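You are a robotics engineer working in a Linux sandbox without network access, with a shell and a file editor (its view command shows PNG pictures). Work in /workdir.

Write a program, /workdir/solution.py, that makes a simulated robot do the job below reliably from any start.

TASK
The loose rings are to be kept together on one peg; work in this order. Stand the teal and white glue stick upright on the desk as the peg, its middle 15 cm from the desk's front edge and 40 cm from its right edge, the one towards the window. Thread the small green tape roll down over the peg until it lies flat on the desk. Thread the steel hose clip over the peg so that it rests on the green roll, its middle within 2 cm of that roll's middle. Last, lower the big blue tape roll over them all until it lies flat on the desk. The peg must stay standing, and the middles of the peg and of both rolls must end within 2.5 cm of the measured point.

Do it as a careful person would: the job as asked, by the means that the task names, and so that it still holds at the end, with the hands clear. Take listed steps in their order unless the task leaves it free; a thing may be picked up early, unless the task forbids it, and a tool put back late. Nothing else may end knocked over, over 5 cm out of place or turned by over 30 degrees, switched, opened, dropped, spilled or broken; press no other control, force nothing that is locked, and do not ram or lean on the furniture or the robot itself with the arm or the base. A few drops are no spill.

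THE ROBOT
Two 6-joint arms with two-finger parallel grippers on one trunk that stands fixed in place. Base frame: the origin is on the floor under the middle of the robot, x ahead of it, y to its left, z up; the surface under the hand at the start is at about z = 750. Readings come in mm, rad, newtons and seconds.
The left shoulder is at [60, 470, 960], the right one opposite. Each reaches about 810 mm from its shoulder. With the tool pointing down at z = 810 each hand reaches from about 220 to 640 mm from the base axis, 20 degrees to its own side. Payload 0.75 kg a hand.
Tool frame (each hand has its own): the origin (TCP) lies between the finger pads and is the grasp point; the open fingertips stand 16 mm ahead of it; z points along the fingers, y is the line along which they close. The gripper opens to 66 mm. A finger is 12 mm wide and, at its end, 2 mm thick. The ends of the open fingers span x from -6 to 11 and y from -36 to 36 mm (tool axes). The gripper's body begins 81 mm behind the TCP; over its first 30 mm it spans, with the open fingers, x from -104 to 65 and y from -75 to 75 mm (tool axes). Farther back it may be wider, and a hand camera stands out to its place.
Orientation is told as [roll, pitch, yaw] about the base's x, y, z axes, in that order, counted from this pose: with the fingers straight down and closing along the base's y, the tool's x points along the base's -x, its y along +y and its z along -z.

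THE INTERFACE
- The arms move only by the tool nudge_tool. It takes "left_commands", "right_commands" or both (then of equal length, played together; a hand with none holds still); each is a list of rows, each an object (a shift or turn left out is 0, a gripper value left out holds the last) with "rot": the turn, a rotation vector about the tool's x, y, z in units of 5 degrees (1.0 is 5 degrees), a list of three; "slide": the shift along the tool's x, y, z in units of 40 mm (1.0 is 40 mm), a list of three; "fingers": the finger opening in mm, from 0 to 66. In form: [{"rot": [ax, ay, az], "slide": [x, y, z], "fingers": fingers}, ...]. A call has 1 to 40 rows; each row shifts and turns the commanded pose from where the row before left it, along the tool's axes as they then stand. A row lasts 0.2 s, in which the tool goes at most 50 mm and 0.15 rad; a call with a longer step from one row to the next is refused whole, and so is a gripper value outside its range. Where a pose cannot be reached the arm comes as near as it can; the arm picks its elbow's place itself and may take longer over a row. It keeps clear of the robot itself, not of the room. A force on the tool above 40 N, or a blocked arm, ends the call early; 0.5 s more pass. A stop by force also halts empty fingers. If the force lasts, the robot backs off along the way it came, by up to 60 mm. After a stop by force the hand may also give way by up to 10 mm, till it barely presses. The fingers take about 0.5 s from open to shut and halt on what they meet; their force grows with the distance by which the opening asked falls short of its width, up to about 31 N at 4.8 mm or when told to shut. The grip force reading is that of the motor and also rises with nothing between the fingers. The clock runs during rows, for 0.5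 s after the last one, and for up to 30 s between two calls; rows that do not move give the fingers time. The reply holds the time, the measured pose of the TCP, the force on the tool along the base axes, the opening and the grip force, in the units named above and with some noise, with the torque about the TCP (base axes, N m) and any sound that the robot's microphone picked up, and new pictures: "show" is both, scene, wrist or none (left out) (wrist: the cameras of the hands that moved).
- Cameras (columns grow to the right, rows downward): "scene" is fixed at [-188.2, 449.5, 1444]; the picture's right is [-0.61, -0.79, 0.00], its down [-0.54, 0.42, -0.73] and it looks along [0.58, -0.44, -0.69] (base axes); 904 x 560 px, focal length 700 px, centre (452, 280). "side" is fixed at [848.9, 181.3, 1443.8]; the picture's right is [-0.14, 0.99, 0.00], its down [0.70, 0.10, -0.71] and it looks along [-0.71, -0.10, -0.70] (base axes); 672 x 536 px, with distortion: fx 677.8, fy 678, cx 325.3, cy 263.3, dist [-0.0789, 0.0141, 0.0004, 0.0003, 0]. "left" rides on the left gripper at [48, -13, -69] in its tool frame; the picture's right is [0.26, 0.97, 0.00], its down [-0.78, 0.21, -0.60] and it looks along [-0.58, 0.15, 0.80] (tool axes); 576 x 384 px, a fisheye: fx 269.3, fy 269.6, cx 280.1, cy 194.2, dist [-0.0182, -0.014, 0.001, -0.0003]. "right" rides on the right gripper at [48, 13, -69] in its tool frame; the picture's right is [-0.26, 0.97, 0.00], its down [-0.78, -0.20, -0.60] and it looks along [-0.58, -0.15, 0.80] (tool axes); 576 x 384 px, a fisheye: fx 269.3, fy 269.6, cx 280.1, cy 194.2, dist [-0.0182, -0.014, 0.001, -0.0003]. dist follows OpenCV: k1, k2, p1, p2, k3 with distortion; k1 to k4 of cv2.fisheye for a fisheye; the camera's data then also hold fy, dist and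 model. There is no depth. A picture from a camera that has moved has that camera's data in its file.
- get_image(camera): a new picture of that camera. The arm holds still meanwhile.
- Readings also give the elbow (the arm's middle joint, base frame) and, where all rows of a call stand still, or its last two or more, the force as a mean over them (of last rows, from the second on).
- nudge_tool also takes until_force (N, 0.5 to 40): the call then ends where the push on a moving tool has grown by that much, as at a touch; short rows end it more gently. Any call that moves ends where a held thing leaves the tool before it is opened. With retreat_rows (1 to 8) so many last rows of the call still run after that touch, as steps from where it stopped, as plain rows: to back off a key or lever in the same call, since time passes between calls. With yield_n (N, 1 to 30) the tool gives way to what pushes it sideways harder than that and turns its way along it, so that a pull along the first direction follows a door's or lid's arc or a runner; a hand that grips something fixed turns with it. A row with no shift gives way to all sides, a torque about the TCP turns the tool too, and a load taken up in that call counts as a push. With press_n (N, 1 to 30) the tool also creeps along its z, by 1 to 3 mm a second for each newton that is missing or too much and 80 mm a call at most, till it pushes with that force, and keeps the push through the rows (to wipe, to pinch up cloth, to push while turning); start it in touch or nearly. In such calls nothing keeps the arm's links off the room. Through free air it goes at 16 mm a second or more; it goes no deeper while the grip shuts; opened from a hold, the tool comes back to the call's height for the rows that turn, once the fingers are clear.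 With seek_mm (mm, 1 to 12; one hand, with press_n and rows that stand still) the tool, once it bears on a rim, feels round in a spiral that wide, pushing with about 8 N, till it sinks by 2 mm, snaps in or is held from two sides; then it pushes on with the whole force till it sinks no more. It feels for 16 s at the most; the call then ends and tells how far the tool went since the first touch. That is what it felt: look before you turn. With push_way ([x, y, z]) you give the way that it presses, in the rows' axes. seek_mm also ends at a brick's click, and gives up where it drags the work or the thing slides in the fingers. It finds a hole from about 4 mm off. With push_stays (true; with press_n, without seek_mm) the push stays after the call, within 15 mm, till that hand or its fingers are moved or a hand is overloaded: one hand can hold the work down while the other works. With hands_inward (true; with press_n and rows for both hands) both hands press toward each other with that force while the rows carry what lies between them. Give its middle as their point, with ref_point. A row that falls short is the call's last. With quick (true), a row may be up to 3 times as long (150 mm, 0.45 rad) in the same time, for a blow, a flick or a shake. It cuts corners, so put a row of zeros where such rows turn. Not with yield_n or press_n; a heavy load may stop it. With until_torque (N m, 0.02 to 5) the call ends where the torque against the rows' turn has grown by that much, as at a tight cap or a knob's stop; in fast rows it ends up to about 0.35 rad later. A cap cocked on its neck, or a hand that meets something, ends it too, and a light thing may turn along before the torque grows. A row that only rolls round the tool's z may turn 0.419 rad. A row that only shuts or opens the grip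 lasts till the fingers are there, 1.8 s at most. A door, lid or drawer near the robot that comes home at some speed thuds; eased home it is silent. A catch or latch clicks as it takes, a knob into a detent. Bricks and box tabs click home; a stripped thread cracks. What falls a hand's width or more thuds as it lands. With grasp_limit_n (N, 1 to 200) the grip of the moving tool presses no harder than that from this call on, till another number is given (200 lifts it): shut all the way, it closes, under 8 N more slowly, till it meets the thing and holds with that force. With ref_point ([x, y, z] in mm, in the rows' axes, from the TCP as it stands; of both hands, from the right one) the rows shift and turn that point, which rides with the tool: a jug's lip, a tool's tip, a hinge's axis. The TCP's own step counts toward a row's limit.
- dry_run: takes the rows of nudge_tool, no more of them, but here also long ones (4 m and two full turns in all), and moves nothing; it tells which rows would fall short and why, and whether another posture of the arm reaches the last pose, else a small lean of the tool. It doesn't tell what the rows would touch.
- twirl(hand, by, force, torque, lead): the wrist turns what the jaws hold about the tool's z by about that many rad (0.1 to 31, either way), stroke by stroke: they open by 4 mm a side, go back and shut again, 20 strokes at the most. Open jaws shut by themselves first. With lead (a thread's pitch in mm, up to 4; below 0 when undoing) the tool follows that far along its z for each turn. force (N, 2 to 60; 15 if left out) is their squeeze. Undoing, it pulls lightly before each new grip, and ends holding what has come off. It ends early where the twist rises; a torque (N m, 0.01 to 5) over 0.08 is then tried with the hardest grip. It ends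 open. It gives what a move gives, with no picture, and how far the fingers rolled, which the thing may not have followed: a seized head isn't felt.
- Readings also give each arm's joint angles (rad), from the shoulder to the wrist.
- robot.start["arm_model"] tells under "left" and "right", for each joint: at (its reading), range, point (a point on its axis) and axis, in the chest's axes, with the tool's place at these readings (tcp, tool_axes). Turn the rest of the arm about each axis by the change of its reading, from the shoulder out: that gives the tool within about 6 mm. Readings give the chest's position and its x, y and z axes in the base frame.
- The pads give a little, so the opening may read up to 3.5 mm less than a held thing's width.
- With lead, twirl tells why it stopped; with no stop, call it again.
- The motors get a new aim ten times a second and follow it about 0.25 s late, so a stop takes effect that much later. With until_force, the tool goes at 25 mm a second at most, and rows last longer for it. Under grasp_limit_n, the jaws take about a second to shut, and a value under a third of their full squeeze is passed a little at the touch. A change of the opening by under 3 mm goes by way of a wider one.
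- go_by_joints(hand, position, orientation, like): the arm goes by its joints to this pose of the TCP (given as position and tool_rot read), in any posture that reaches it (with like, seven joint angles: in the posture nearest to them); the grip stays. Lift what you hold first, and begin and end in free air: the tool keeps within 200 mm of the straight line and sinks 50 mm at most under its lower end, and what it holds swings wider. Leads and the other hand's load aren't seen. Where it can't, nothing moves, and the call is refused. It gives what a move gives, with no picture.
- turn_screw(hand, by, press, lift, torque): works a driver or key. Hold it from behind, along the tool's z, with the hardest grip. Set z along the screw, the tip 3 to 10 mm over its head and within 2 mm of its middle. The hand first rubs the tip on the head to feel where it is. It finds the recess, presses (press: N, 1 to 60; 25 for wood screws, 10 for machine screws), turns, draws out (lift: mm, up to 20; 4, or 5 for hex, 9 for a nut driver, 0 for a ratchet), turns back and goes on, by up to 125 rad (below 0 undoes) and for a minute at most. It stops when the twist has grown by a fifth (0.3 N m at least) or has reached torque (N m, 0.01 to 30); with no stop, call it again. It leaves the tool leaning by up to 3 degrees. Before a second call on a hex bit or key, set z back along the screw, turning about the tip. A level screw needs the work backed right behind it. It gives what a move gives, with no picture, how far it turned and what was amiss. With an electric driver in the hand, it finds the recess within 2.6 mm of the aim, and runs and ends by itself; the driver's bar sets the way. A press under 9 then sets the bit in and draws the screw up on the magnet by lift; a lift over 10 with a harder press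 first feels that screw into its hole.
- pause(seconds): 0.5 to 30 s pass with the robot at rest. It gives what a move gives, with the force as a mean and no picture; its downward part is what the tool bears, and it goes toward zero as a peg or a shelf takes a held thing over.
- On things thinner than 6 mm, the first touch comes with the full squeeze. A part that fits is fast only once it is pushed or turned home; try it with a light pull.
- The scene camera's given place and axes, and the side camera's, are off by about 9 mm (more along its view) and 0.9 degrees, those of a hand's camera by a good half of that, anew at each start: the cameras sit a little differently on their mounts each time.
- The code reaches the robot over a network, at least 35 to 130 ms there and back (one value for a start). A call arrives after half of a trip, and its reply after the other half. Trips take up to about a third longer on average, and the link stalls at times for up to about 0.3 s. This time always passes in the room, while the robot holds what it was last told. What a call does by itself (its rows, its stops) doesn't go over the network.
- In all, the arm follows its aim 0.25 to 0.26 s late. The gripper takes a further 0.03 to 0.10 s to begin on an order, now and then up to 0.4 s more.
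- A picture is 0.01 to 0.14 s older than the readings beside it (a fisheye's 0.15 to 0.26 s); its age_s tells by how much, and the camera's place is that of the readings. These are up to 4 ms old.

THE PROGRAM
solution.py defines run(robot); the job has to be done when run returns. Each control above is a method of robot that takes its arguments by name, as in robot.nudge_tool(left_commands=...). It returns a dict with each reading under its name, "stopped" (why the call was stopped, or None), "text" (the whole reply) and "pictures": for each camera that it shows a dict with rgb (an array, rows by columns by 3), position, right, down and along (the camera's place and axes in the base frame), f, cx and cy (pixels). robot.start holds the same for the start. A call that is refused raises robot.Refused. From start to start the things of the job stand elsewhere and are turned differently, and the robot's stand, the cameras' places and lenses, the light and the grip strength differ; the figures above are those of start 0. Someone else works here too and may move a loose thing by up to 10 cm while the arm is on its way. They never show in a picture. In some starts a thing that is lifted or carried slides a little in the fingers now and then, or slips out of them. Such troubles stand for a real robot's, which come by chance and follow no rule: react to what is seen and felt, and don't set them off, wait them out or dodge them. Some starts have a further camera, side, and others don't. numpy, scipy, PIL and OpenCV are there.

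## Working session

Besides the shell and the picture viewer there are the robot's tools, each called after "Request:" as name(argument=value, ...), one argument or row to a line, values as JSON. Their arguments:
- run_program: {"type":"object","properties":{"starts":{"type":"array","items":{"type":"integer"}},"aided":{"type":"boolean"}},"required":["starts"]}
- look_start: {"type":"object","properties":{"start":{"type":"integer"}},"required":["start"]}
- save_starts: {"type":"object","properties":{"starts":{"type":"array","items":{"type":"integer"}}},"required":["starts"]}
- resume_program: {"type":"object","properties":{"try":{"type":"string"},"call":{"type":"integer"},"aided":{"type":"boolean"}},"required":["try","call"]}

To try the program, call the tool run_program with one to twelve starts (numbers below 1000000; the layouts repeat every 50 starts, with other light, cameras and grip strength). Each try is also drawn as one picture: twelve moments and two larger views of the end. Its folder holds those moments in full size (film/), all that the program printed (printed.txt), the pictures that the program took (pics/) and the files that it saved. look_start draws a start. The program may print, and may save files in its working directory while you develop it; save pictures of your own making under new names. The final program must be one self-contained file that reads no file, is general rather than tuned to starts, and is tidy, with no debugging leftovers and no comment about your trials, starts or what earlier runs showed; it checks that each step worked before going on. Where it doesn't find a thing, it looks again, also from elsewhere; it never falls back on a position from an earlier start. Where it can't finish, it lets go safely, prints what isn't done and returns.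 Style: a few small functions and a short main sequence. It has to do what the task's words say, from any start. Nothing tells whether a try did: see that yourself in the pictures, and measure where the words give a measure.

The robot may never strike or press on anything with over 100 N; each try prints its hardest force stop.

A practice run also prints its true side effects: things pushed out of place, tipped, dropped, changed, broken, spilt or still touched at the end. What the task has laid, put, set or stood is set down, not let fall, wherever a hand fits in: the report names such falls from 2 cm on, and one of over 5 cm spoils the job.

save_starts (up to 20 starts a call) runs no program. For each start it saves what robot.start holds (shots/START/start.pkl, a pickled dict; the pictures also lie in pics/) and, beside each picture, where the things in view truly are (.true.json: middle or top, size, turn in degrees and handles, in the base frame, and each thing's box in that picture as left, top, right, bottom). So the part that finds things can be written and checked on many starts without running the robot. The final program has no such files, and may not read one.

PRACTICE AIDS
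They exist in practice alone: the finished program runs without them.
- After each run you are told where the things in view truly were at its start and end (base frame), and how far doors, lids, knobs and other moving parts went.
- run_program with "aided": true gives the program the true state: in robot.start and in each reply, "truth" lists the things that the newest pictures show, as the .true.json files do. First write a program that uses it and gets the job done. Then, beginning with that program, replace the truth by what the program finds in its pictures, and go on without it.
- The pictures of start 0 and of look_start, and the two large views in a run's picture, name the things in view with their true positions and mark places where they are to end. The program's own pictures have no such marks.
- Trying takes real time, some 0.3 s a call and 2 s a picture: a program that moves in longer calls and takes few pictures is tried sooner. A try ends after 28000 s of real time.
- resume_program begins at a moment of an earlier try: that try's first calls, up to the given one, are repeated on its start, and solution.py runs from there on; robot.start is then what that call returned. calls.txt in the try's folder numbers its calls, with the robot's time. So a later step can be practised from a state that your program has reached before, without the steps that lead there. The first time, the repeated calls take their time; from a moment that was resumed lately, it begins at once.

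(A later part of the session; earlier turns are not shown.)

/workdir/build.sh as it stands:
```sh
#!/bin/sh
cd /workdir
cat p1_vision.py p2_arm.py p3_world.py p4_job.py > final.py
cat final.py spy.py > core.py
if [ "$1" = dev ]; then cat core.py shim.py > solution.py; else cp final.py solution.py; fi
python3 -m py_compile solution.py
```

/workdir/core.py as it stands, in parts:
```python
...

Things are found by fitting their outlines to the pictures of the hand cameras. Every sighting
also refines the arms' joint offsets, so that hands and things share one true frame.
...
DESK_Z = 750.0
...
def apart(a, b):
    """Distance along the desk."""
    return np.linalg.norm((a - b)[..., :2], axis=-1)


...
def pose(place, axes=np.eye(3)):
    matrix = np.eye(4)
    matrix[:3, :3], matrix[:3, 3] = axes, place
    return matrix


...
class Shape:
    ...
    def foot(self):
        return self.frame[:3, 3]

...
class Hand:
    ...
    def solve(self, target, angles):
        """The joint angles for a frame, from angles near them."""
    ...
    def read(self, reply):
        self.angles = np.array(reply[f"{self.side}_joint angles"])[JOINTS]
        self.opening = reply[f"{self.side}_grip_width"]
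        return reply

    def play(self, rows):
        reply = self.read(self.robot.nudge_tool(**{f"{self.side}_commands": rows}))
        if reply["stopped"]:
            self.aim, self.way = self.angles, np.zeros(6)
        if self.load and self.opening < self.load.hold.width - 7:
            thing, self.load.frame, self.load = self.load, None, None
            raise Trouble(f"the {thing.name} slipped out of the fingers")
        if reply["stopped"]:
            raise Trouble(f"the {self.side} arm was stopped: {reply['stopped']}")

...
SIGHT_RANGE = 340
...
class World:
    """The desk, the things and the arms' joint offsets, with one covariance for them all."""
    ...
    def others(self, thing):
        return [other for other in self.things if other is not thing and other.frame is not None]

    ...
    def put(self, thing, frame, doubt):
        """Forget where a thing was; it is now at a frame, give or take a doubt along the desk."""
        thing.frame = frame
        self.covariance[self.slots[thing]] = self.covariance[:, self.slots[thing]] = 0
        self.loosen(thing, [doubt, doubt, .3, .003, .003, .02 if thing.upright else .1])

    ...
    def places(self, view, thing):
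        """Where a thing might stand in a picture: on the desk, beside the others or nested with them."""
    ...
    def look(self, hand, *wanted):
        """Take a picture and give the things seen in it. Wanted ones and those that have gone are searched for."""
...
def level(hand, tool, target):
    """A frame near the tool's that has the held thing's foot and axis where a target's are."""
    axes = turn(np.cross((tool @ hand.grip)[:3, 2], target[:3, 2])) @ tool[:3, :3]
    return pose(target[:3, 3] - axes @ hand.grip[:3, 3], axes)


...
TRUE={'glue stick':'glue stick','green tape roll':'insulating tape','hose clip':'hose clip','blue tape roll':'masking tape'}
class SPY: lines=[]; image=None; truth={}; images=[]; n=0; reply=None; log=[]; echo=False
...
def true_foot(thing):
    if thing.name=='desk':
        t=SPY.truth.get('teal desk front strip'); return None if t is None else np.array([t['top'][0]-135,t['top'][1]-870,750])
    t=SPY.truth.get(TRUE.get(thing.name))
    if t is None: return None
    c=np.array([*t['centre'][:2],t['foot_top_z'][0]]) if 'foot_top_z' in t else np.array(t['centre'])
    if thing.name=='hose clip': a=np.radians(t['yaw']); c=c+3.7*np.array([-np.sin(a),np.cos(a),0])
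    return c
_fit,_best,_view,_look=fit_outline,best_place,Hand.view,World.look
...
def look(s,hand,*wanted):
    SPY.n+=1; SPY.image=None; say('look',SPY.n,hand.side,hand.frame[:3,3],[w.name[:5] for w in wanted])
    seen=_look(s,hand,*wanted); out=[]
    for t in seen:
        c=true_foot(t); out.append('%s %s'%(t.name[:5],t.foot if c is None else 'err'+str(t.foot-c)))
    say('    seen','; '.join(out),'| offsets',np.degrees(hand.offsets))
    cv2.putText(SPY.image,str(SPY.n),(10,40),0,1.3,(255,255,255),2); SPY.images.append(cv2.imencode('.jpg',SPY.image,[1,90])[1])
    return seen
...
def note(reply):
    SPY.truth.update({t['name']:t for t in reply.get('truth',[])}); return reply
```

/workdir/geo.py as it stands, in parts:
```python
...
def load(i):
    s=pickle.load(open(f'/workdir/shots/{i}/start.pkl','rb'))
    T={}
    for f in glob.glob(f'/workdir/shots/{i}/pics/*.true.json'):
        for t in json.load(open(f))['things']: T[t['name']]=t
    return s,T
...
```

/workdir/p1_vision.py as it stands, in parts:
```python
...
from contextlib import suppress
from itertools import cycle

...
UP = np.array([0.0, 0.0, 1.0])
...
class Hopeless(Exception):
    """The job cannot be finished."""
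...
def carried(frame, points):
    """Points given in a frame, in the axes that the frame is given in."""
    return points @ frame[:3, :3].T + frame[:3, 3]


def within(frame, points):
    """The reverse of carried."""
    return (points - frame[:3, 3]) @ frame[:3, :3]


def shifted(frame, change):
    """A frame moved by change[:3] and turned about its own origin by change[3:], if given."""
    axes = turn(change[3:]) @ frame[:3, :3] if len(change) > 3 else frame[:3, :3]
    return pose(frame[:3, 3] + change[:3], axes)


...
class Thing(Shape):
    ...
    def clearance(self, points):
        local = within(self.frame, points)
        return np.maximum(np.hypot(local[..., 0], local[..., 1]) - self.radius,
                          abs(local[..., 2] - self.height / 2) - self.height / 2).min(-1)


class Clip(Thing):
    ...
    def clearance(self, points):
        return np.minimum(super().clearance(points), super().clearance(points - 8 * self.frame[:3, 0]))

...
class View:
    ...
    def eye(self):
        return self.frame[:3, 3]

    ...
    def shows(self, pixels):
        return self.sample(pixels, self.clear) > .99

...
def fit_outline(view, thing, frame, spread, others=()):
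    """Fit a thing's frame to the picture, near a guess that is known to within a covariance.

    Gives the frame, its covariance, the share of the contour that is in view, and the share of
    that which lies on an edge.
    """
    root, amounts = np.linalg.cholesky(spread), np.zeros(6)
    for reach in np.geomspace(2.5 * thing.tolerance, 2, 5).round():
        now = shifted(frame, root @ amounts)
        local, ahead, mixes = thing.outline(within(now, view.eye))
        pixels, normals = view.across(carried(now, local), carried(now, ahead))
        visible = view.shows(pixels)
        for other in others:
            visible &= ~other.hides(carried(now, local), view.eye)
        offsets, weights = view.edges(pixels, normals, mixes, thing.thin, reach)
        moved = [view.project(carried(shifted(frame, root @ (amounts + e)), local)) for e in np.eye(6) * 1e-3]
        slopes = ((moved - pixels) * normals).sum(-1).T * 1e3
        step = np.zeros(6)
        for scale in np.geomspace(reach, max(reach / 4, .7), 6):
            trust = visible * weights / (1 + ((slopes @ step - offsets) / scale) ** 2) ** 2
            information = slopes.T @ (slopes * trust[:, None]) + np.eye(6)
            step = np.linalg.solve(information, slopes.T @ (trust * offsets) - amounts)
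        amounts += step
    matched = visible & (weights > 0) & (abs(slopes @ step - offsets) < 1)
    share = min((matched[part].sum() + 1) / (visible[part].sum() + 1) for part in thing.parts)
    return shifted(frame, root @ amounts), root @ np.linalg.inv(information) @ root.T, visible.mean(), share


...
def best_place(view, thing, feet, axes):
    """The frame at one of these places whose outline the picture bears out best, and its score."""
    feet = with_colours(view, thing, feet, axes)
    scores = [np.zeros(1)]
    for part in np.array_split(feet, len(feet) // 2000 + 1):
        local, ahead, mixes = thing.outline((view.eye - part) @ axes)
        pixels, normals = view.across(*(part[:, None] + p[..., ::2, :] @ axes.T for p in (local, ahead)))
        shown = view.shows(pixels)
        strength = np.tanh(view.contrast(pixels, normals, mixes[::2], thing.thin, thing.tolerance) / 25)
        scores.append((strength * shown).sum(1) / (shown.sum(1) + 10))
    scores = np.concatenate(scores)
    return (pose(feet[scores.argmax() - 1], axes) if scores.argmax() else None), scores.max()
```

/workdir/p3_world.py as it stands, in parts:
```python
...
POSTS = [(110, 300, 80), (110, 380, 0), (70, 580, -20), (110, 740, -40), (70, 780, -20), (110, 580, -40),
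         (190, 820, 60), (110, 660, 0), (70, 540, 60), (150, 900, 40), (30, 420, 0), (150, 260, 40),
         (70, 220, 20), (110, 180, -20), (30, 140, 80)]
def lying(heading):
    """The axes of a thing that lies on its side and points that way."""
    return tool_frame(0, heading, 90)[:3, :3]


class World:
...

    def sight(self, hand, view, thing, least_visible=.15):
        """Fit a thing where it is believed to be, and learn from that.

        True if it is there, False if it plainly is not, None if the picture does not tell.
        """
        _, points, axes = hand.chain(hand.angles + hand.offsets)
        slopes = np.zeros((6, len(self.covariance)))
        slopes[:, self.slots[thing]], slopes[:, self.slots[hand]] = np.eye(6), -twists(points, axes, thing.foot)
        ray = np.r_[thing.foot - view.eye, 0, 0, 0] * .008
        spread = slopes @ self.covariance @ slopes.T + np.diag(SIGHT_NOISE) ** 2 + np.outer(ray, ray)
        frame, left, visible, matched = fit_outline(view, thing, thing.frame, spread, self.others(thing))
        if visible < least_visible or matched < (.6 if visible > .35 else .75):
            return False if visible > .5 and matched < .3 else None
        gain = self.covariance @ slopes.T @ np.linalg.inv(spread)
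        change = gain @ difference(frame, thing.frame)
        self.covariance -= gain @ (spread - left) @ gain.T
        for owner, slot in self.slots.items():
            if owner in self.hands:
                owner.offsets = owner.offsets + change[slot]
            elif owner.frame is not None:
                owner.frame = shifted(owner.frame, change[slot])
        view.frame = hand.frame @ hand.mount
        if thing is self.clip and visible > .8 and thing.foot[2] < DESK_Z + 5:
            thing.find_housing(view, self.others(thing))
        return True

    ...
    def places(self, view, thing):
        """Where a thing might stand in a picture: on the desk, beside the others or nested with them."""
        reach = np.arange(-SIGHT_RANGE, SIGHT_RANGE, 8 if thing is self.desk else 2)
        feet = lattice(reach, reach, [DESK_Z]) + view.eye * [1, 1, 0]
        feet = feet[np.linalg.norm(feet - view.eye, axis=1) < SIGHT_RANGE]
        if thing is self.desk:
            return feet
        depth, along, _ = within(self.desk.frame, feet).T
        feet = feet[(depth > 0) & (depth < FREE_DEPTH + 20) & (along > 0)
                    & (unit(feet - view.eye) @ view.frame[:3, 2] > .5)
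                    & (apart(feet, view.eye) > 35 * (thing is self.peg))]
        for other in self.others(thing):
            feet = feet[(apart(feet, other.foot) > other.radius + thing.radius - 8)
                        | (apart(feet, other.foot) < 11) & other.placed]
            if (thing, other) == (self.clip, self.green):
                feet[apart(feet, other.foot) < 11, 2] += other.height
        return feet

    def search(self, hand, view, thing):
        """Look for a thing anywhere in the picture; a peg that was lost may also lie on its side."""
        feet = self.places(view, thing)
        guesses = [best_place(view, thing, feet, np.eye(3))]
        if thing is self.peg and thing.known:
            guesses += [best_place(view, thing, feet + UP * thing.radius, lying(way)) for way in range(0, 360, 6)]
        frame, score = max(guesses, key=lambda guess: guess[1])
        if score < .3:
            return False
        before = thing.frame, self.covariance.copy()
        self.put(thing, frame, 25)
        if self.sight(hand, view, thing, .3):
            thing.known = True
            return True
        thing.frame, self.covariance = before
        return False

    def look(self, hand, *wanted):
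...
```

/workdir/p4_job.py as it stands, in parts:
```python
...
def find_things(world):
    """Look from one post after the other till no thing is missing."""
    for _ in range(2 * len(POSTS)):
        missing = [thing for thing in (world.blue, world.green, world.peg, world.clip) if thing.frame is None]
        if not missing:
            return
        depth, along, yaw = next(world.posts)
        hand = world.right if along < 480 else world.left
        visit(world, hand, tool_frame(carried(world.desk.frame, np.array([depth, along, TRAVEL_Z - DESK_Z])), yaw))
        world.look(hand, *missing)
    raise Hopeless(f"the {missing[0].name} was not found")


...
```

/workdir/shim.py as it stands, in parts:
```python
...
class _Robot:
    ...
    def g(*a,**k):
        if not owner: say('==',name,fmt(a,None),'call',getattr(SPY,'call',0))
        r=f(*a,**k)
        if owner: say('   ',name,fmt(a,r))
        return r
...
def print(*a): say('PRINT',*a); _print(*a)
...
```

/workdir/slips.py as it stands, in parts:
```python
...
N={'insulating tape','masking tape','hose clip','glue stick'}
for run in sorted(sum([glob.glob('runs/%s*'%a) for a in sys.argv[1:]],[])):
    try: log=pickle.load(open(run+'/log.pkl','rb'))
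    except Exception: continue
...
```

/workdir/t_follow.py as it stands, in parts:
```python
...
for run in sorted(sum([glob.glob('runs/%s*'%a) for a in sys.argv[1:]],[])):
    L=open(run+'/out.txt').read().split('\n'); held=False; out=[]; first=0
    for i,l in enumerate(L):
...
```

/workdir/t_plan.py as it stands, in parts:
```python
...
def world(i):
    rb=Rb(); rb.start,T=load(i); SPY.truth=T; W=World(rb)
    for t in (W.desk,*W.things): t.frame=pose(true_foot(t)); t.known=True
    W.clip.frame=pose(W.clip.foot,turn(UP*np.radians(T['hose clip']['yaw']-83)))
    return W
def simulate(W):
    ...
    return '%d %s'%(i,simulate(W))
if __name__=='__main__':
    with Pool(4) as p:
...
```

View /workdir/tmp/a.png

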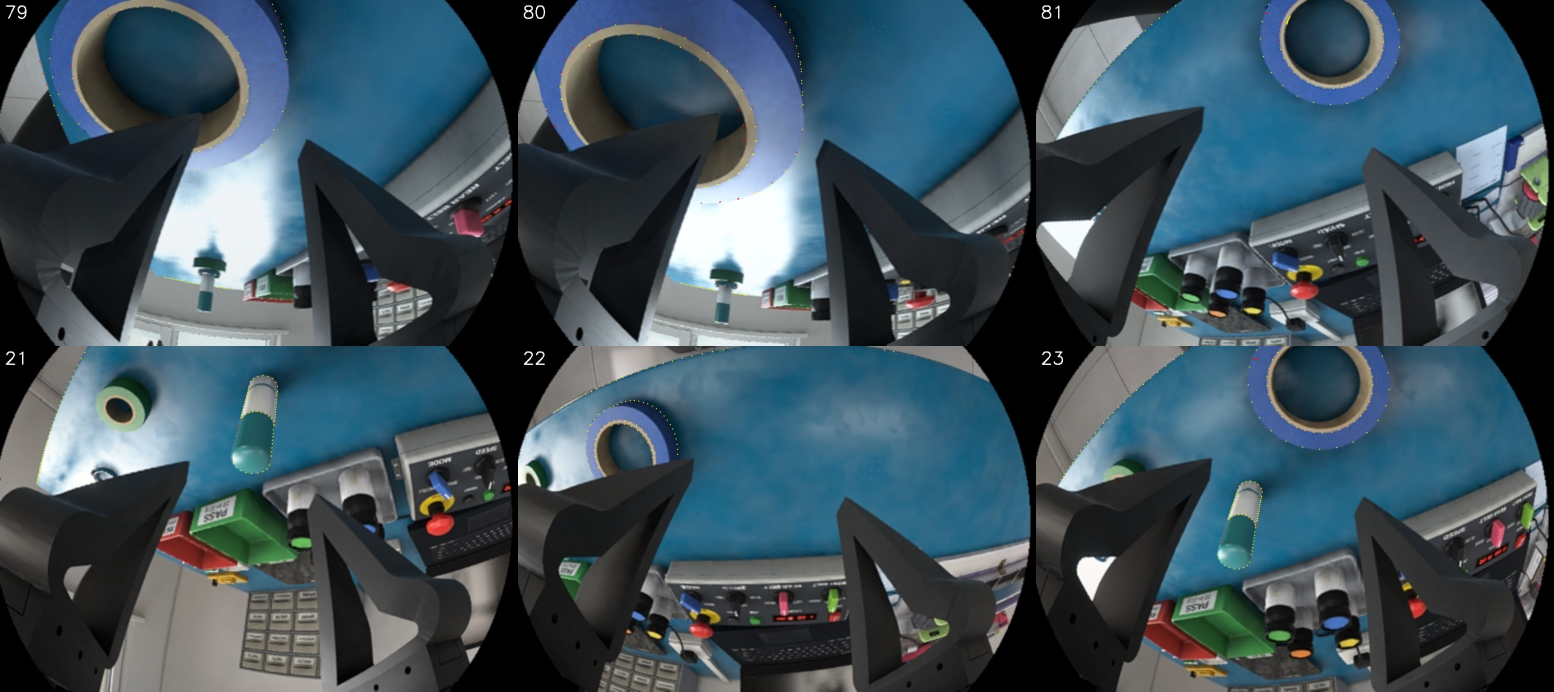

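```bash
cd /workdir && python3 - <<'EOF'
import pickle,cv2,numpy as np
a=cv2.imdecode(pickle.load(open('runs/016_start22/overlays.pkl','rb'))[79],1)[:480,:700]
b=cv2.imdecode(pickle.load(open('runs/016_start16/overlays.pkl','rb'))[22],1)[:240,440:840]
cv2.imwrite('tmp/a.png',np.hstack([a,cv2.resize(b,None,fx=2,fy=2)]))
EOF
ls runs/016_start22/pics | head -5; ls runs/016_start22/pics | wc -l
```

```text
000_left.json
000_left.png
000_right.json
000_right.png
000_scene.json
238
```

View /workdir/tmp/a.png

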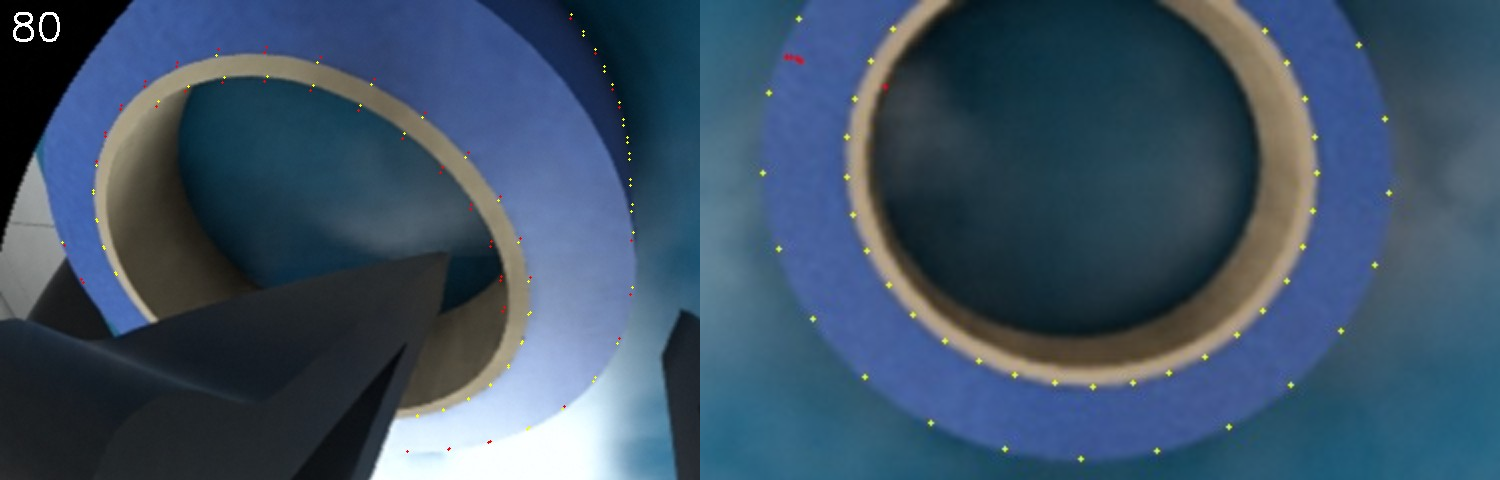

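```bash
cd /workdir && ls runs/016_start22/pics | sed -n '7,14p;$p'; cat > replay.py <<'EOF'
"""Replay the looks of dev runs through the present vision code; writes tmp/rp_RUN.txt and gives statistics."""
import sys,re,glob,pickle,os
os.environ['OMP_NUM_THREADS']='1'
from core import *
import core
from multiprocessing import Pool
cv2.setNumThreads(1)
class Rb:
    def nudge_tool(s,**k): return s.reply
def events(run):
    log=pickle.load(open(run+'/log.pkl','rb')); L=open(run+'/out.txt').read().split('\n')
    files=sorted(f for f in glob.glob(run+'/pics/*.png') if not f.split('/')[-1].startswith('000'))
    return log,L,files
def replay(run,upto=None):
    log,L,files=events(run); SPY.lines=[]; SPY.images=[]; SPY.n=0; SPY.truth={}
    rb=Rb(); rb.start=note(log[0][2]); W=World(rb); H={h.side:h for h in W.hands}; N={t.name[:5]:t for t in (W.desk,*W.things)}
    at=0; n=0; stats=[]; thing=hand=None
    def forward(test):
        nonlocal at
        while True:
            at+=1; name,k,r=log[at]; note(r)
            if test(k): return k,r
    for l in L:
        w=l.split()
        if l.startswith('== pick'): hand,thing=H[w[2]],N[' '.join(w[3:])[:5]]
        if l.startswith('== place'): final=apart(np.array(re.findall(r'-?[\d.]+',l)[:3],float),W.goal)<60 
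        if l.startswith('look'):
            k,r=forward(lambda k:'show' in k); h=H[w[2]]; r=dict(r); r['pictures']={h.side:dict(r['pictures'][h.side],rgb=cv2.imread(files[n])[...,::-1])}; n+=1; rb.reply=r
            wanted=[N[x] for x in re.findall(r"'(.*?)'",l)]
            if upto==n: return W,h,wanted
            before={t:t.frame is not None for t in W.things}; seen=W.look(h,*wanted)
            for t in seen:
                c=true_foot(t)
                if c is not None: stats.append(('err',t.name,n,t.foot-c))
            for t in wanted:
                if t not in seen and before.get(t): stats.append(('miss',t.name,n,0))
            for t in W.things:
                if before[t] and t.frame is None: stats.append(('gone',t.name,n,0))
            if h.load and true_foot(h.load) is not None: stats.append(('held',h.load.name,n,h.load.foot-true_foot(h.load)))
        if w[:1]==['fingers']:
            k,r=forward(lambda k:any('fingers' in v[0] for v in k.values() if isinstance(v,list))); h=H[list(k)[0].split('_')[0]]
            if w[1]=='0' and thing.frame is not None:
                h.read(log[at-1][2]); g=np.linalg.solve(h.frame,thing.frame); g[1,3]=np.sign(g[1,3])*thing.hold.radius; h.load,h.grip,thing.placed=thing,g,False
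            elif h.load:
                t=h.load; z=DESK_Z+W.green.height*(t is W.clip and final); f=level(h,h.frame,pose([*t.foot[:2],z]))@h.grip; W.put(t,f,2); h.load=None; t.placed=final
        if 'slipped out' in l: hand.load=None; thing.frame=None
    open('tmp/rp_%s.txt'%run[5:],'w').write('\n'.join(SPY.lines)); pickle.dump(SPY.images,open('tmp/rp_%s.pkl'%run[5:],'wb'))
    return run,stats,[(l.split()[1],float(l.split('vis')[1].split()[0]),float(l.split('match')[1].split()[0])) for l in SPY.lines if l.startswith('    fit')]
if __name__=='__main__':
    runs=sorted(sum([glob.glob('runs/%s*'%a) for a in sys.argv[1:]],[])); S=[]; F=[]
    with Pool(2) as p:
        for run,stats,fits in p.imap(replay,runs):
            S+=stats; F+=fits
            print(run[5:],' '.join('%s:%s@%d'%(k,t[:4],n) for k,t,n,e in stats if k in('miss','gone') or np.linalg.norm(e)>13)[:200],flush=True)
    for kind in ('err','held'):
        for t in ['desk',*TRUE]:
            E=np.array([e for k,name,n,e in S if k==kind and name==t])
            if len(E): print(kind,t[:5],len(E),'mean',np.median(E,0),'sd',np.median(abs(E-np.median(E,0)),0)*1.5)
    for t in ('desk','glue','green','hose','blue'):
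        M=np.array([m for name,v,m in F if name==t and v>.3]); print(t,len(M),'match hist',np.histogram(M,[0,.15,.3,.45,.6,.75,.9,1.01])[0])
EOF
time python3 replay.py 015 016
```

```text
000_side.json
000_side.png
004_right.json
004_right.png
006_right.json
006_right.png
009_right.json
009_right.png
323_right.png
015_start7 
016_start15 err:desk@1
016_start16 gone:gree@20
016_start17 
016_start18 err:desk@1 err:glue@3 gone:glue@4
016_start19 
016_start20 
016_start21 
016_start22 
016_start23 
016_start24 
err desk 314 mean [ 2.9  2.  -0. ] sd [3.7 1.4 0. ]
err glue  539 mean [-1.2  0.5  0.2] sd [2.1 3.9 0.2]
err green 479 mean [-1.4  0.5 -0. ] sd [2.9 4.3 0.1]
err hose  313 mean [ 0.1  0.8 -0.3] sd [3.6 3.6 0.2]
err blue  301 mean [-1.2 -0.3 -0.1] sd [4.1 4.  0.1]
held glue  105 mean [-1.2  1.1  0.8] sd [2.8 4.7 1.1]
held green 118 mean [-1.8  0.5  0.1] sd [2.2 3.5 0.6]
held hose  88 mean [-0.3  0.7 -0. ] sd [3.5 3.7 1.1]
held blue  182 mean [-1.  -0.5  0.2] sd [2.9 3.7 0.9]
desk 164 match hist [ 9 16 11 11 34 15 68]
glue 733 match hist [  0   4   9  20 107 401 192]
green 675 match hist [  4   2   1   4 138 299 227]
hose 480 match hist [  0   1   5  18  71 182 203]
blue 649 match hist [  1   0   0   5 109 361 173]
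real	2m46.228s
user	5m0.019s
sys	0m5.430s
```

```bash
cd /workdir && grep -v "glide\|^==" runs/016_start18/out.txt | head -32 | cut -c1-150; echo; head -32 tmp/rp_016_start18.txt | cut -c1-150
```

```text
look 1 right [ 350.6 -328.5  921.6] ['desk']
    best finger 0.81 [ 1.1 -8.5  1.1] 8788 0.4s
    fit finger vis 1.00 match 0.93 shift [ 0.3 -0.3 -1.1] [ 0.  -0.2  0. ]
    best desk   0.71 [ 262.4 -498.9  750. ] 2828 0.1s
    fit desk   vis 0.40 match 1.00 shift [11.3 -1.3  0.6] [-0.4  0.4  4.2]
    seen desk err[ 16.3 -24.9  -0. ] | offsets [-0.5 -0.1 -0.1  0.2 -0.3  3. ]
look 2 right [ 338.9 -399.1  920.5] []
    fit desk   vis 0.33 match 1.00 shift [-4.5  3.6  2.1] [-2.3 -0.3  1.2]
    seen desk err[ 7.7 -3.2 -0. ] | offsets [-0.3 -0.1 -0.4  2.9 -0.2  3.5]
look 3 right [ 368.6 -175.7  895.2] ['blue ', 'green', 'glue ', 'hose ']
    best blue t 0.07 [ 536.3 -218.   750. ] 24825 0.1s
    best green  0.13 [ 384.3 -256.   750. ] 24825 0.9s
    best glue s 0.49 [522.3 -78.  750. ] 23853 0.1s
    fit glue s vis 0.59 match 0.60 shift [ 4.2  3.5 -1.8] [-0.5 -0.4 -0. ]
    best hose c 0.40 [ 384.4 -258.4  750. ] 24240 0.8s
    fit hose c vis 0.56 match 0.89 shift [-0.5  0.7  0.9] [-0.  -0.1  0. ]
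    seen glue  err[ 35.2 -93.8  -0. ]; hose  err[6.9 5.8 0. ] | offsets [-0.5 -0.3 -0.4  3.5 -0.1  3. ]
look 4 right [366.1 -90.8 898.2] ['blue ', 'green']
    fit desk   vis 0.28 match 1.00 shift [0.7 0.9 0. ] [-0.1 -0.4  0. ]
    fit glue s vis 1.00 match 0.27 shift [-0.1  1.8 -0.1] [-0.1 -0.1  0. ]
    fit hose c vis 1.00 match 0.88 shift [-1.3  0.1  3.3] [ 0.2 -0.   0. ]
    best blue t 0.12 [ 528.4 -227.2  750. ] 27230 0.1s
    best green  0.72 [328.4 100.8 750. ] 29448 0.5s
    fit green  vis 0.56 match 1.00 shift [-1.2 -1.3  1.5] [ 0.1 -0.  -0. ]
    best glue s 0.54 [ 530.5 -137.2  750. ] 28614 0.1s
    best glue s 0.46 [ 328.5 -247.2  762.5] 28614 0.2s
    best glue s 0.48 [522.5 -49.2 762.5] 28614 0.2s
    best glue s 0.47 [522.5 -53.2 762.5] 28614 0.2s
    best glue s 0.48 [520.5 -57.2 762.5] 28614 0.2s
    best glue s 0.49 [526.5 -65.2 762.5] 28614 0.2s
    best glue s 0.49 [512.5 -85.2 762.5] 28614 0.3s
    best glue s 0.53 [ 500.5 -101.2  762.5] 28614 0.3s

look 1 right [ 397.3 -213.9  980.5] ['desk']
    best finger 0.81 [ 1.1 -8.5  1.1] 8788 0.4s
    fit finger vis 1.00 match 0.93 shift [ 0.3 -0.3 -1.1] [ 0.  -0.2  0. ]
    best desk   0.71 [ 262.4 -498.9  750. ] 2828 0.1s
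    fit desk   vis 0.40 match 1.00 shift [11.3 -1.3  0.6] [-0.4  0.4  4.2]
    seen desk err[ 16.3 -24.9  -0. ] | offsets [-0.5 -0.1 -0.1  0.2 -0.3  3. ]
look 2 right [ 352.5 -330.4  922.2] []
    fit desk   vis 0.33 match 1.00 shift [-4.5  3.6  2.1] [-2.3 -0.3  1.2]
    seen desk err[ 7.7 -3.2 -0. ] | offsets [-0.3 -0.1 -0.4  2.9 -0.2  3.5]
look 3 right [ 337.6 -390.8  921. ] ['blue ', 'green', 'glue ', 'hose ']
    best blue t 0.07 [ 536.3 -218.   750. ] 24825 0.1s
    best green  0.13 [ 384.3 -256.   750. ] 24825 0.9s
    best glue s 0.49 [522.3 -78.  750. ] 23853 0.1s
    fit glue s vis 0.59 match 0.60 shift [ 4.2  3.5 -1.8] [-0.5 -0.4 -0. ]
    best hose c 0.40 [ 384.4 -258.4  750. ] 24240 0.7s
    fit hose c vis 0.56 match 0.89 shift [-0.5  0.7  0.9] [-0.  -0.1  0. ]
    seen glue  err[ 35.2 -93.8  -0. ]; hose  err[6.9 5.8 0. ] | offsets [-0.5 -0.3 -0.4  3.5 -0.1  3. ]
look 4 right [ 368.6 -175.1  897. ] ['blue ', 'green']
    fit desk   vis 0.28 match 1.00 shift [0.7 0.9 0. ] [-0.1 -0.4  0. ]
    fit glue s vis 1.00 match 0.27 shift [-0.1  1.8 -0.1] [-0.1 -0.1  0. ]
    fit hose c vis 1.00 match 0.88 shift [-1.3  0.1  3.3] [ 0.2 -0.   0. ]
    best blue t 0.12 [ 528.4 -227.2  750. ] 27230 0.1s
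    best green  0.72 [328.4 100.8 750. ] 29448 0.7s
    fit green  vis 0.56 match 1.00 shift [-1.2 -1.3  1.5] [ 0.1 -0.  -0. ]
    best glue s 0.54 [ 530.5 -137.2  750. ] 28614 0.2s
    best glue s 0.46 [ 328.5 -247.2  762.5] 28614 0.2s
    best glue s 0.48 [522.5 -49.2 762.5] 28614 0.2s
    best glue s 0.47 [522.5 -53.2 762.5] 28614 0.2s
    best glue s 0.48 [520.5 -57.2 762.5] 28614 0.3s
    best glue s 0.49 [526.5 -65.2 762.5] 28614 0.3s
    best glue s 0.49 [512.5 -85.2 762.5] 28614 0.2s
    best glue s 0.53 [ 500.5 -101.2  762.5] 28614 0.2s
```

```bash
cd /workdir && python3 - <<'EOF'
import re
s=open('p1_vision.py').read()
s=s.replace("""        visible = view.shows(pixels)
        for other in others:""","""        visible = view.shows(pixels) & normals.any(1)
        for other in others:""")
s=s.replace("""    matched = visible & (weights > 0) & (abs(slopes @ step - offsets) < 1)
""","""    allowed = np.maximum(1, 150 / np.linalg.norm(carried(now, local) - view.eye, axis=1))
    matched = visible & (weights > 0) & (abs(slopes @ step - offsets) < allowed)
""")
s=s.replace("""        shown = view.shows(pixels)
        strength = np.tanh(""","""        shown = view.shows(pixels) & normals.any(-1)
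        strength = np.tanh(""")
open('p1_vision.py','w').write(s)
EOF
./build.sh dev; cat > t_sep.py <<'EOF'
"""Scores of true and false sightings: tracking (true place, and places 10-60 mm off) and searching."""
from replay import *
import copy
rng=np.random.default_rng(0)
def job(run):
    rows=[]; plain=core._look; 
    def look(W,hand,*wanted):
        seen=plain(W,hand,*wanted)
        if hand.load or not hand.calibrated or W.desk.frame is None: return seen
        view=hand.view(); n=SPY.n
        for t in W.things:
            c=true_foot(t)
            if c is None: continue
            good=t.frame is not None and apart(t.foot,c)<12
            if good and np.linalg.norm(c-view.eye)<SIGHT_RANGE:
                sp=np.diag([1.2,1.2,1.2,.01,.01,.02])**2
                _,_,v,m=core._fit(view,t,t.frame,sp,W.others(t)); rows.append((run,n,t.name,'track',True,v,m,0,np.linalg.norm(c-view.eye)))
                a=rng.uniform(0,6.28); d=rng.uniform(15,70)
                _,_,v,m=core._fit(view,t,shifted(t.frame,d*np.array([np.cos(a),np.sin(a),0])),sp,W.others(t)); rows.append((run,n,t.name,'track',False,v,m,0,d))
            if (view.eye[2]>900 and n%2 or n<9 or n%5==0):
                f,score=core._best(view,t,W.places(view,t),np.eye(3))
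                if score>.2:
                    f,_,v,m=core._fit(view,t,f,np.diag([25,25,1.5,.01,.01,.02])**2,W.others(t)); rows.append((run,n,t.name,'search',apart(f[:3,3],c)<14 or (t.frame is not None and good and apart(f[:3,3],t.foot)<6),v,m,score,np.linalg.norm(f[:3,3]-view.eye)))
        return seen
    core._look=look; replay(run); core._look=plain
    return rows
if __name__=='__main__':
    runs=sorted(sum([glob.glob('runs/%s*'%a) for a in sys.argv[1:]],[]))
    with Pool(2) as p: R=sum(p.map(job,runs,1),[])
    pickle.dump(R,open('tmp/sep.pkl','wb'))
EOF
cat > t_sep2.py <<'EOF'
import pickle,numpy as np
R=pickle.load(open('tmp/sep.pkl','rb')); B=[0,.2,.3,.4,.5,.6,.7,.8,.9,1.01]; print(B)
for kind in ('track','search'):
    for name in ('glue stick','green tape roll','hose clip','blue tape roll'):
        for lo,hi in ((.15,.35),(.35,.55),(.55,1.1)):
            h=[np.histogram([r[6] for r in R if r[2]==name and r[3]==kind and bool(r[4])==ok and lo<r[5]<=hi and (kind=='track' or r[7]>.3)],B)[0] for ok in (True,False)]
            print(kind,name[:5],'vis',lo,'true',' '.join('%3d'%x for x in h[0]),'| false',' '.join('%3d'%x for x in h[1]))
EOF
time python3 t_sep.py 016 && python3 t_sep2.py
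```

```text
[0, 0.2, 0.3, 0.4, 0.5, 0.6, 0.7, 0.8, 0.9, 1.01]
track glue  vis 0.15 true   0   0   0   0   1   0   2   7   8 | false  11   3   2   6   2   3   3   1   0
track glue  vis 0.35 true   0   0   0   0   0   0   1  13   5 | false  13  13  11   2   3   3   0   0   0
track glue  vis 0.55 true   0   0   0   0   0   0  30 124 100 | false  70  59  44  32  10   1   0   0   0
track green vis 0.15 true   1   1   0   0   4   8  15  16  18 | false  44   4   1   0   0   0   0   0   0
track green vis 0.35 true   0   0   0   0   3   1  15  14  34 | false  57   4   0   0   0   0   0   0   0
track green vis 0.55 true   0   0   0   0   0   3   9  41 127 | false 171   1   0   0   0   0   0   0   0
track hose  vis 0.15 true   0   0   0   1   1   2   2   4  11 | false  16   3   1   2   0   3   0   0   0
track hose  vis 0.35 true   0   0   0   0   1   6  12   9  12 | false  33   2   0   2   1   1   0   0   0
track hose  vis 0.55 true   0   0   1   2   3  10  20  36  84 | false 128  10   2   0   0   0   0   0   0
track blue  vis 0.15 true   0   0   0   0   0   1   0   0  14 | false  31   0   0   0   0   0   0   0   0
track blue  vis 0.35 true   0   0   0   0   0   0   2   4  22 | false  63   0   0   0   0   0   0   0   0
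track blue  vis 0.55 true   0   0   0   0   0   0  10  57 135 | false 148   0   0   0   0   0   0   0   0
search glue  vis 0.15 true   0   0   0   0   0   0   0   0   0 | false   0   0   0   0   0   0   0   0   0
search glue  vis 0.35 true   0   0   0   0   0   0   1   4   1 | false   0   1   1   0   2   0   0   0   0
search glue  vis 0.55 true   0   0   0   0   0   0   9  79  57 | false   0   4  32  19  13   1   0   0   0
search green vis 0.15 true   0   0   0   0   0   0   1   2   6 | false   0   0   0   0   0   0   0   0   0
search green vis 0.35 true   0   0   0   0   0   1   3   3  11 | false   1   0   0   0   0   0   0   0   0
search green vis 0.55 true   0   0   0   0   0   0   1  12  72 | false   0   0   1   0   0   0   0   0   0
search hose  vis 0.15 true   0   0   0   0   0   0   0   0   3 | false   2   0   0   0   0   0   0   0   1
search hose  vis 0.35 true   0   0   0   0   0   0   0   3   7 | false   0   0   0   2   0   0   0   0   0
search hose  vis 0.55 true   0   0   0   0   0   0   3  13  33 | false   0   0   1   2   0   1   2   0   2
search blue  vis 0.15 true   0   0   0   0   0   0   0   0   3 | false   0   0   0   0   0   0   0   0   0
search blue  vis 0.35 true   0   0   0   0   0   0   0   3  10 | false   0   0   0   0   0   0   0   0   0
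search blue  vis 0.55 true   0   0   0   0   0   0   2  15  71 | false   0   0   0   0   0   0   0   0   0
real	6m27.197s
user	11m35.957s
sys	0m15.981s
```

```bash
cd /workdir && python3 - <<'EOF'
import pickle,numpy as np
R=pickle.load(open('tmp/sep.pkl','rb'))
for r in R:
    if r[3]=='search' and not r[4] and r[6]>.6 and r[7]>.25: print('false',r[0][5:],r[1],r[2],np.round(r[5:],2))
for r in R:
    if r[3]=='track' and r[4] and r[6]<.6 and r[5]>.35: print('weak',r[0][5:],r[1],r[2],np.round(r[5:],2))
for name in ('glue stick','green tape roll','hose clip','blue tape roll'):
    print(name,'score true',np.percentile([r[7] for r in R if r[2]==name and r[3]=='search' and r[4]],[0,2,10,50]).round(2))
EOF
```

```text
false 016_start15 5 hose clip [0.0000e+00 1.0000e+00 2.8000e-01 3.3749e+02]
false 016_start16 20 hose clip [  1.     0.98   0.66 231.57]
false 016_start16 21 hose clip [  1.     0.71   0.67 288.72]
false 016_start16 25 hose clip [0.0000e+00 1.0000e+00 2.6000e-01 3.0776e+02]
false 016_start16 29 hose clip [  0.     1.     0.29 268.22]
false 016_start16 43 hose clip [  0.     1.     0.34 269.67]
false 016_start16 93 hose clip [0.0000e+00 1.0000e+00 3.0000e-01 3.3945e+02]
false 016_start17 7 hose clip [  0.     1.     0.29 240.36]
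false 016_start17 20 hose clip [  0.     1.     0.28 271.17]
false 016_start17 23 hose clip [  0.     1.     0.3  288.23]
false 016_start17 27 hose clip [  0.     1.     0.28 269.78]
false 016_start17 41 hose clip [0.0000e+00 1.0000e+00 2.5000e-01 2.5164e+02]
false 016_start17 91 hose clip [0.0000e+00 1.0000e+00 2.9000e-01 3.1953e+02]
false 016_start18 1 hose clip [  0.92   0.98   0.42 245.38]
false 016_start18 9 hose clip [4.0000e-02 1.0000e+00 2.6000e-01 1.9942e+02]
false 016_start18 10 hose clip [  0.     1.     0.29 190.31]
false 016_start18 25 hose clip [0.0000e+00 1.0000e+00 2.7000e-01 2.9168e+02]
false 016_start18 70 hose clip [2.7000e-01 6.4000e-01 2.7000e-01 2.8803e+02]
false 016_start18 73 hose clip [8.0000e-02 8.0000e-01 2.6000e-01 3.4004e+02]
false 016_start19 9 hose clip [  0.     1.     0.26 237.62]
false 016_start19 37 hose clip [0.0000e+00 1.0000e+00 2.5000e-01 2.7376e+02]
false 016_start19 40 hose clip [  0.     1.     0.29 255.82]
false 016_start19 100 hose clip [0.0000e+00 1.0000e+00 2.8000e-01 2.8816e+02]
false 016_start20 20 hose clip [  0.     1.     0.26 196.68]
false 016_start20 21 hose clip [0.0000e+00 1.0000e+00 2.7000e-01 3.1028e+02]
false 016_start20 29 hose clip [  0.83   0.76   0.6  310.49]
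false 016_start20 31 hose clip [1.0000e-01 1.0000e+00 3.0000e-01 3.2067e+02]
false 016_start20 47 hose clip [0.0000e+00 1.0000e+00 2.5000e-01 2.9007e+02]
false 016_start20 50 hose clip [  0.     1.     0.33 292.25]
false 016_start20 97 hose clip [  0.     1.     0.39 325.15]
false 016_start21 9 hose clip [  0.     1.     0.36 240.5 ]
false 016_start21 20 hose clip [  0.     1.     0.28 175.93]
false 016_start21 21 hose clip [6.000e-01 6.300e-01 3.200e-01 3.217e+02]
false 016_start21 25 hose clip [  0.     1.     0.28 192.01]
false 016_start22 5 hose clip [2.1000e-01 1.0000e+00 2.6000e-01 3.4573e+02]
false 016_start22 20 hose clip [  0.     1.     0.39 278.4 ]
false 016_start22 43 hose clip [0.0000e+00 1.0000e+00 2.7000e-01 2.7473e+02]
false 016_start22 115 hose clip [2.0000e-02 1.0000e+00 3.7000e-01 3.3269e+02]
false 016_start23 5 hose clip [6.0000e-02 1.0000e+00 3.2000e-01 3.3548e+02]
false 016_start23 20 hose clip [  0.     1.     0.33 275.45]
false 016_start23 21 hose clip [  0.     1.     0.29 264.93]
false 016_start23 23 hose clip [  0.    1.    0.3 232.6]
false 016_start23 40 hose clip [  0.     1.     0.33 221.93]
false 016_start23 110 hose clip [  0.     1.     0.34 305.16]
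false 016_start24 5 hose clip [4.2000e-01 8.1000e-01 2.7000e-01 3.3818e+02]
false 016_start24 20 hose clip [  0.     1.     0.27 248.59]
false 016_start24 55 hose clip [  0.21   0.91   0.33 205.47]
weak 016_start15 70 green tape roll [  0.42   0.57   0.   202.77]
weak 016_start15 70 hose clip [  0.73   0.36   0.   196.14]
weak 016_start18 70 hose clip [  0.75   0.41   0.   201.69]
weak 016_start19 92 hose clip [  0.71   0.54   0.   196.33]
weak 016_start20 82 hose clip [  0.75   0.59   0.   256.16]
weak 016_start20 83 hose clip [  0.56   0.57   0.   224.33]
weak 016_start20 84 green tape roll [  0.37   0.59   0.   216.03]
weak 016_start22 97 green tape roll [  0.36   0.55   0.   203.66]
weak 016_start23 78 hose clip [  0.54   0.56   0.   336.18]
weak 016_start24 84 hose clip [  0.75   0.41   0.   203.63]
glue stick score true [0.42 0.59 0.64 0.7 ]
green tape roll score true [0.21 0.23 0.28 0.68]
hose clip score true [0.23 0.25 0.27 0.43]
blue tape roll score true [0.28 0.46 0.56 0.71]
```

```bash
cd /workdir && python3 - <<'EOF'
s=open('p3_world.py').read()
s=s.replace("def sight(self, hand, view, thing, least_visible=.15):","def sight(self, hand, view, thing, least_visible=.15, least_matched=.6):")
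s=s.replace("matched < (.6 if visible > .35 else .75):","matched < (least_matched if visible > .35 else .75):")
s=s.replace("if self.sight(hand, view, thing, .3):\n            thing.known = True\n            return True\n        thing.frame, self.covariance = before\n        return False\n",
"""if not self.sight(hand, view, thing, .3, .7):
            thing.frame, self.covariance = before
            return False
        if thing is self.green and self.clip in self.others(thing) and apart(self.clip.foot, thing.foot) < 25:
            self.clip.frame = None      # the roll's core can pass for the clip
        thing.known = True
        return True
""")
s=s.replace("""        for other in self.others(thing):
            feet = feet[(apart(feet, other.foot) > other.radius + thing.radius - 8)
                        | (apart(feet, other.foot) < 11) & other.placed]
""","""        for other in self.others(thing):
            feet = feet[(apart(feet, other.foot) > other.radius + thing.radius - 8)
                        | (apart(feet, other.foot) < 11) & other.placed | (other is self.clip)]
""")
open('p3_world.py','w').write(s)
s=open('p4_job.py').read()
s=s.replace("""    for _ in range(2 * len(POSTS)):
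        missing = [thing for thing in (world.blue, world.green, world.peg, world.clip) if thing.frame is None]
        if not missing:
            return
        depth, along, yaw = next(world.posts)
""","""    for tries in count():
        missing = [thing for thing in (world.blue, world.green, world.peg, world.clip) if thing.frame is None]
        if not missing:
            return
        if tries == 2 * len(POSTS):
            raise Hopeless(f"the {missing[0].name} was not found")
        depth, along, yaw = next(world.posts)
""").replace("""        world.look(hand, *missing)
    raise Hopeless(f"the {missing[0].name} was not found")
""","""        world.look(hand, *missing)
""")
open('p4_job.py','w').write(s)
s=open('p1_vision.py').read()
s=s.replace("from itertools import cycle","from itertools import count, cycle")
open('p1_vision.py','w').write(s)
EOF
grep -n "count" p*.py | grep -v "^p4.*count()" | cut -c1-120
./build.sh dev; cat > t_lying.py <<'EOF'
from t_plan import *
def lie(i):
    rng=np.random.default_rng(i); W=world(i%40); p0=W.peg.foot.copy()
    while True:
        mid=p0+(W.goal-p0)*rng.uniform(0,1)**2+np.r_[rng.normal(0,45,2),12.5]; h=rng.uniform(-180,180); f=pose(mid,lying(h)); f[:3,3]-=f[:3,2]*48.5
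        ax=carried(f,np.linspace(0,97)[:,None]*UP); d=within(W.desk.frame,ax)[:,0]
        if d.max()<262 and d.min()>10 and all(o.clearance(ax)>13 for o in W.others(W.peg)): break
    W.peg.frame=f
    s=simulate(W)
    return '%d mid %s head %.0f: %s'%(i,(mid-W.desk.foot)[:2].round(),np.degrees(np.arctan2(f[1,2],f[0,2])),s.split('gree:')[0]+(' ..FAIL' if 'FAIL' in s or 'LOOP' in s else '')+s[-4:])
if __name__=='__main__':
    with Pool(2) as p:
        for r in p.imap(lie,range(30)): print(r,flush=True)
EOF
OMP_NUM_THREADS=1 timeout 560 python3 t_lying.py
```

```text
p1_vision.py:9:from itertools import count, cycle
p1_vision.py:26:# One finger in the tool's axes, y counted from its pad: the tip's outline and the whole wedge.
p1_vision.py:138:        lines = [(np.linspace(a, b, count + 4)[2:-2] * [1, side, 1], side * unit(a - b) * [1, side, 1])
p1_vision.py:139:                 for a, b, count in zip(self.tip, self.tip[1:], (24, 10, 24)) for side in (1, -1)]
p1_vision.py:162:        for kind, radius, heights, count, mix in self.contours:
p1_vision.py:163:            t = (np.arange(count) + .5) / count + np.reshape([0, 1e-3], (2,) + (1,) * bearing.ndim)
p1_vision.py:172:            mixes.append(np.tile(mix, (count, 1)))
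p1_vision.py:272:        """Leave out of account what a convex body covers."""
p2_arm.py:106:        count = int(max(np.linalg.norm(change[:3]) / pace, np.linalg.norm(change[3:]) / .08)) + 2
p2_arm.py:107:        for k in range(1, count + 1):
p2_arm.py:108:            step = self.solve(shifted(start, change * k / count), angles + self.offsets) - self.offsets - 
p2_arm.py:109:            reversal = np.where(abs(step) * count > NEGLIGIBLE, np.sign(step) - way, 0)
p2_arm.py:116:        for first in range(0, count, 40):
0 mid [180. 546.] head -174: glue:r 6/45 > 150/-45 ; ; 3s
1 mid [211. 477.] head 162: glue:r -18/45 > 130/-45 ; ; 1s
2 mid [191. 551.] head -147: FAIL no hand can move the glue stick 38s ..FAIL 38s
3 mid [ 96. 498.] head 30: glue:l 30/-35 > -130/55 [ 92. 475.]; glue:r 60/15 > 50/15 ; ; 3s
4 mid [152. 481.] head -151: glue:r 29/35 > 160/-55 ; ; 2s
5 mid [196. 571.] head -164: glue:l 16/35 > 40/-55 [ 78. 445.]; glue:r 60/15 > 50/15 ; ; 3s
6 mid [146. 447.] head -61: glue:r 119/35 > 150/-55 ; ; 3s
7 mid [216. 428.] head -99: FAIL no hand can move the glue stick 47s ..FAIL 47s
8 mid [141. 417.] head 104: glue:l -76/35 > -160/-55 [122. 520.]; glue:r 60/15 > 50/15 ; ; 3s
9 mid [178. 333.] head 100: glue:r 100/-35 > -30/55 ; ; 2s
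10 mid [122. 373.] head -126: glue:r 54/0 > -0/-0 [126. 430.]; glue:r -0/35 > 150/-55 ;  15s
11 mid [176. 475.] head -133: glue:l 47/0 > -0/-0 [126. 445.]; glue:r -0/35 > 150/-55 ;  15s
12 mid [153. 456.] head -139: glue:r 41/0 > -0/-0 [171. 475.]; glue:r -0/35 > 150/-55 ;  15s
13 mid [ 33. 496.] head -86: glue:r 94/-0 > -0/-0 [141. 475.]; glue:r -0/45 > 150/-45 ;  14s
14 mid [129. 367.] head 130: glue:r 130/-45 > -20/45 ; ; 4s
15 mid [184. 449.] head -56: glue:r 124/0 > -0/-0 [156. 475.]; glue:r -0/45 > 150/-45 ;  16s
16 mid [226. 609.] head -55: FAIL no hand can move the glue stick 33s ..FAIL 33s
17 mid [177. 404.] head -47: glue:r 133/0 > 40/0 [160. 521.]; glue:r 40/0 > 40/0 [160. 521.]; glue:r 40/0 > 40/0 [160. 521.]; glue:r 40/0 > 40/0 [160. 521.]; glue:r 40/0 > 40/0 [160. 521.]; glue:r 40/0 > 40/0 [160. 521.]; glue:r 40/0 > 40/0 [160. 521.]; glue:r 40/0 > 40/0 [160. 521.]; glue:r 40/0 > 40/0 [160. 521.]; glue:r 40/0 > 40/0 [160. 521.]; glue:r 40/0 > 40/0 [160. 521.]; glue:r 40/0 > 40/0 [160. 521.]; LOOP 113s ..FAIL113s
18 mid [174. 506.] head -150: glue:r 30/35 > 150/-55 ; ; 3s
19 mid [111. 546.] head 14: glue:l -166/0 > -0/-0 [111. 475.]; glue:r 180/-45 > 100/45 ;  12s
20 mid [171. 466.] head 175: glue:r -5/45 > 150/-45 ; ; 3s
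21 mid [153. 411.] head -140: glue:r 40/0 > -0/-0 [216. 520.]; glue:r -0/35 > 130/-55 ;  10s
22 mid [144. 427.] head 55: FAIL no hand can move the glue stick 32s ..FAIL 32s
23 mid [172. 502.] head -139: FAIL no hand can move the glue stick 33s ..FAIL 33s
24 mid [196. 580.] head 87: glue:l -93/0 > -0/-0 [141. 475.]; glue:r -0/45 > 150/-45 ;  15s
25 mid [187. 562.] head -48: glue:l -48/0 > 180/0 [126. 430.]; glue:r 180/-45 > 100/45 ;  14s
26 mid [ 32. 548.] head 77: glue:l -103/0 > -0/-0 [141. 475.]; glue:r -0/45 > 150/-45 ;  14s
27 mid [231. 577.] head -64: FAIL no hand can move the glue stick 31s ..FAIL 31s
28 mid [165. 416.] head -168: glue:r 12/35 > 160/-55 ; ; 2s
29 mid [190. 571.] head -85: glue:l -85/0 > 180/0 [126. 445.]; glue:r -0/45 > 160/-45 ;  12s
```

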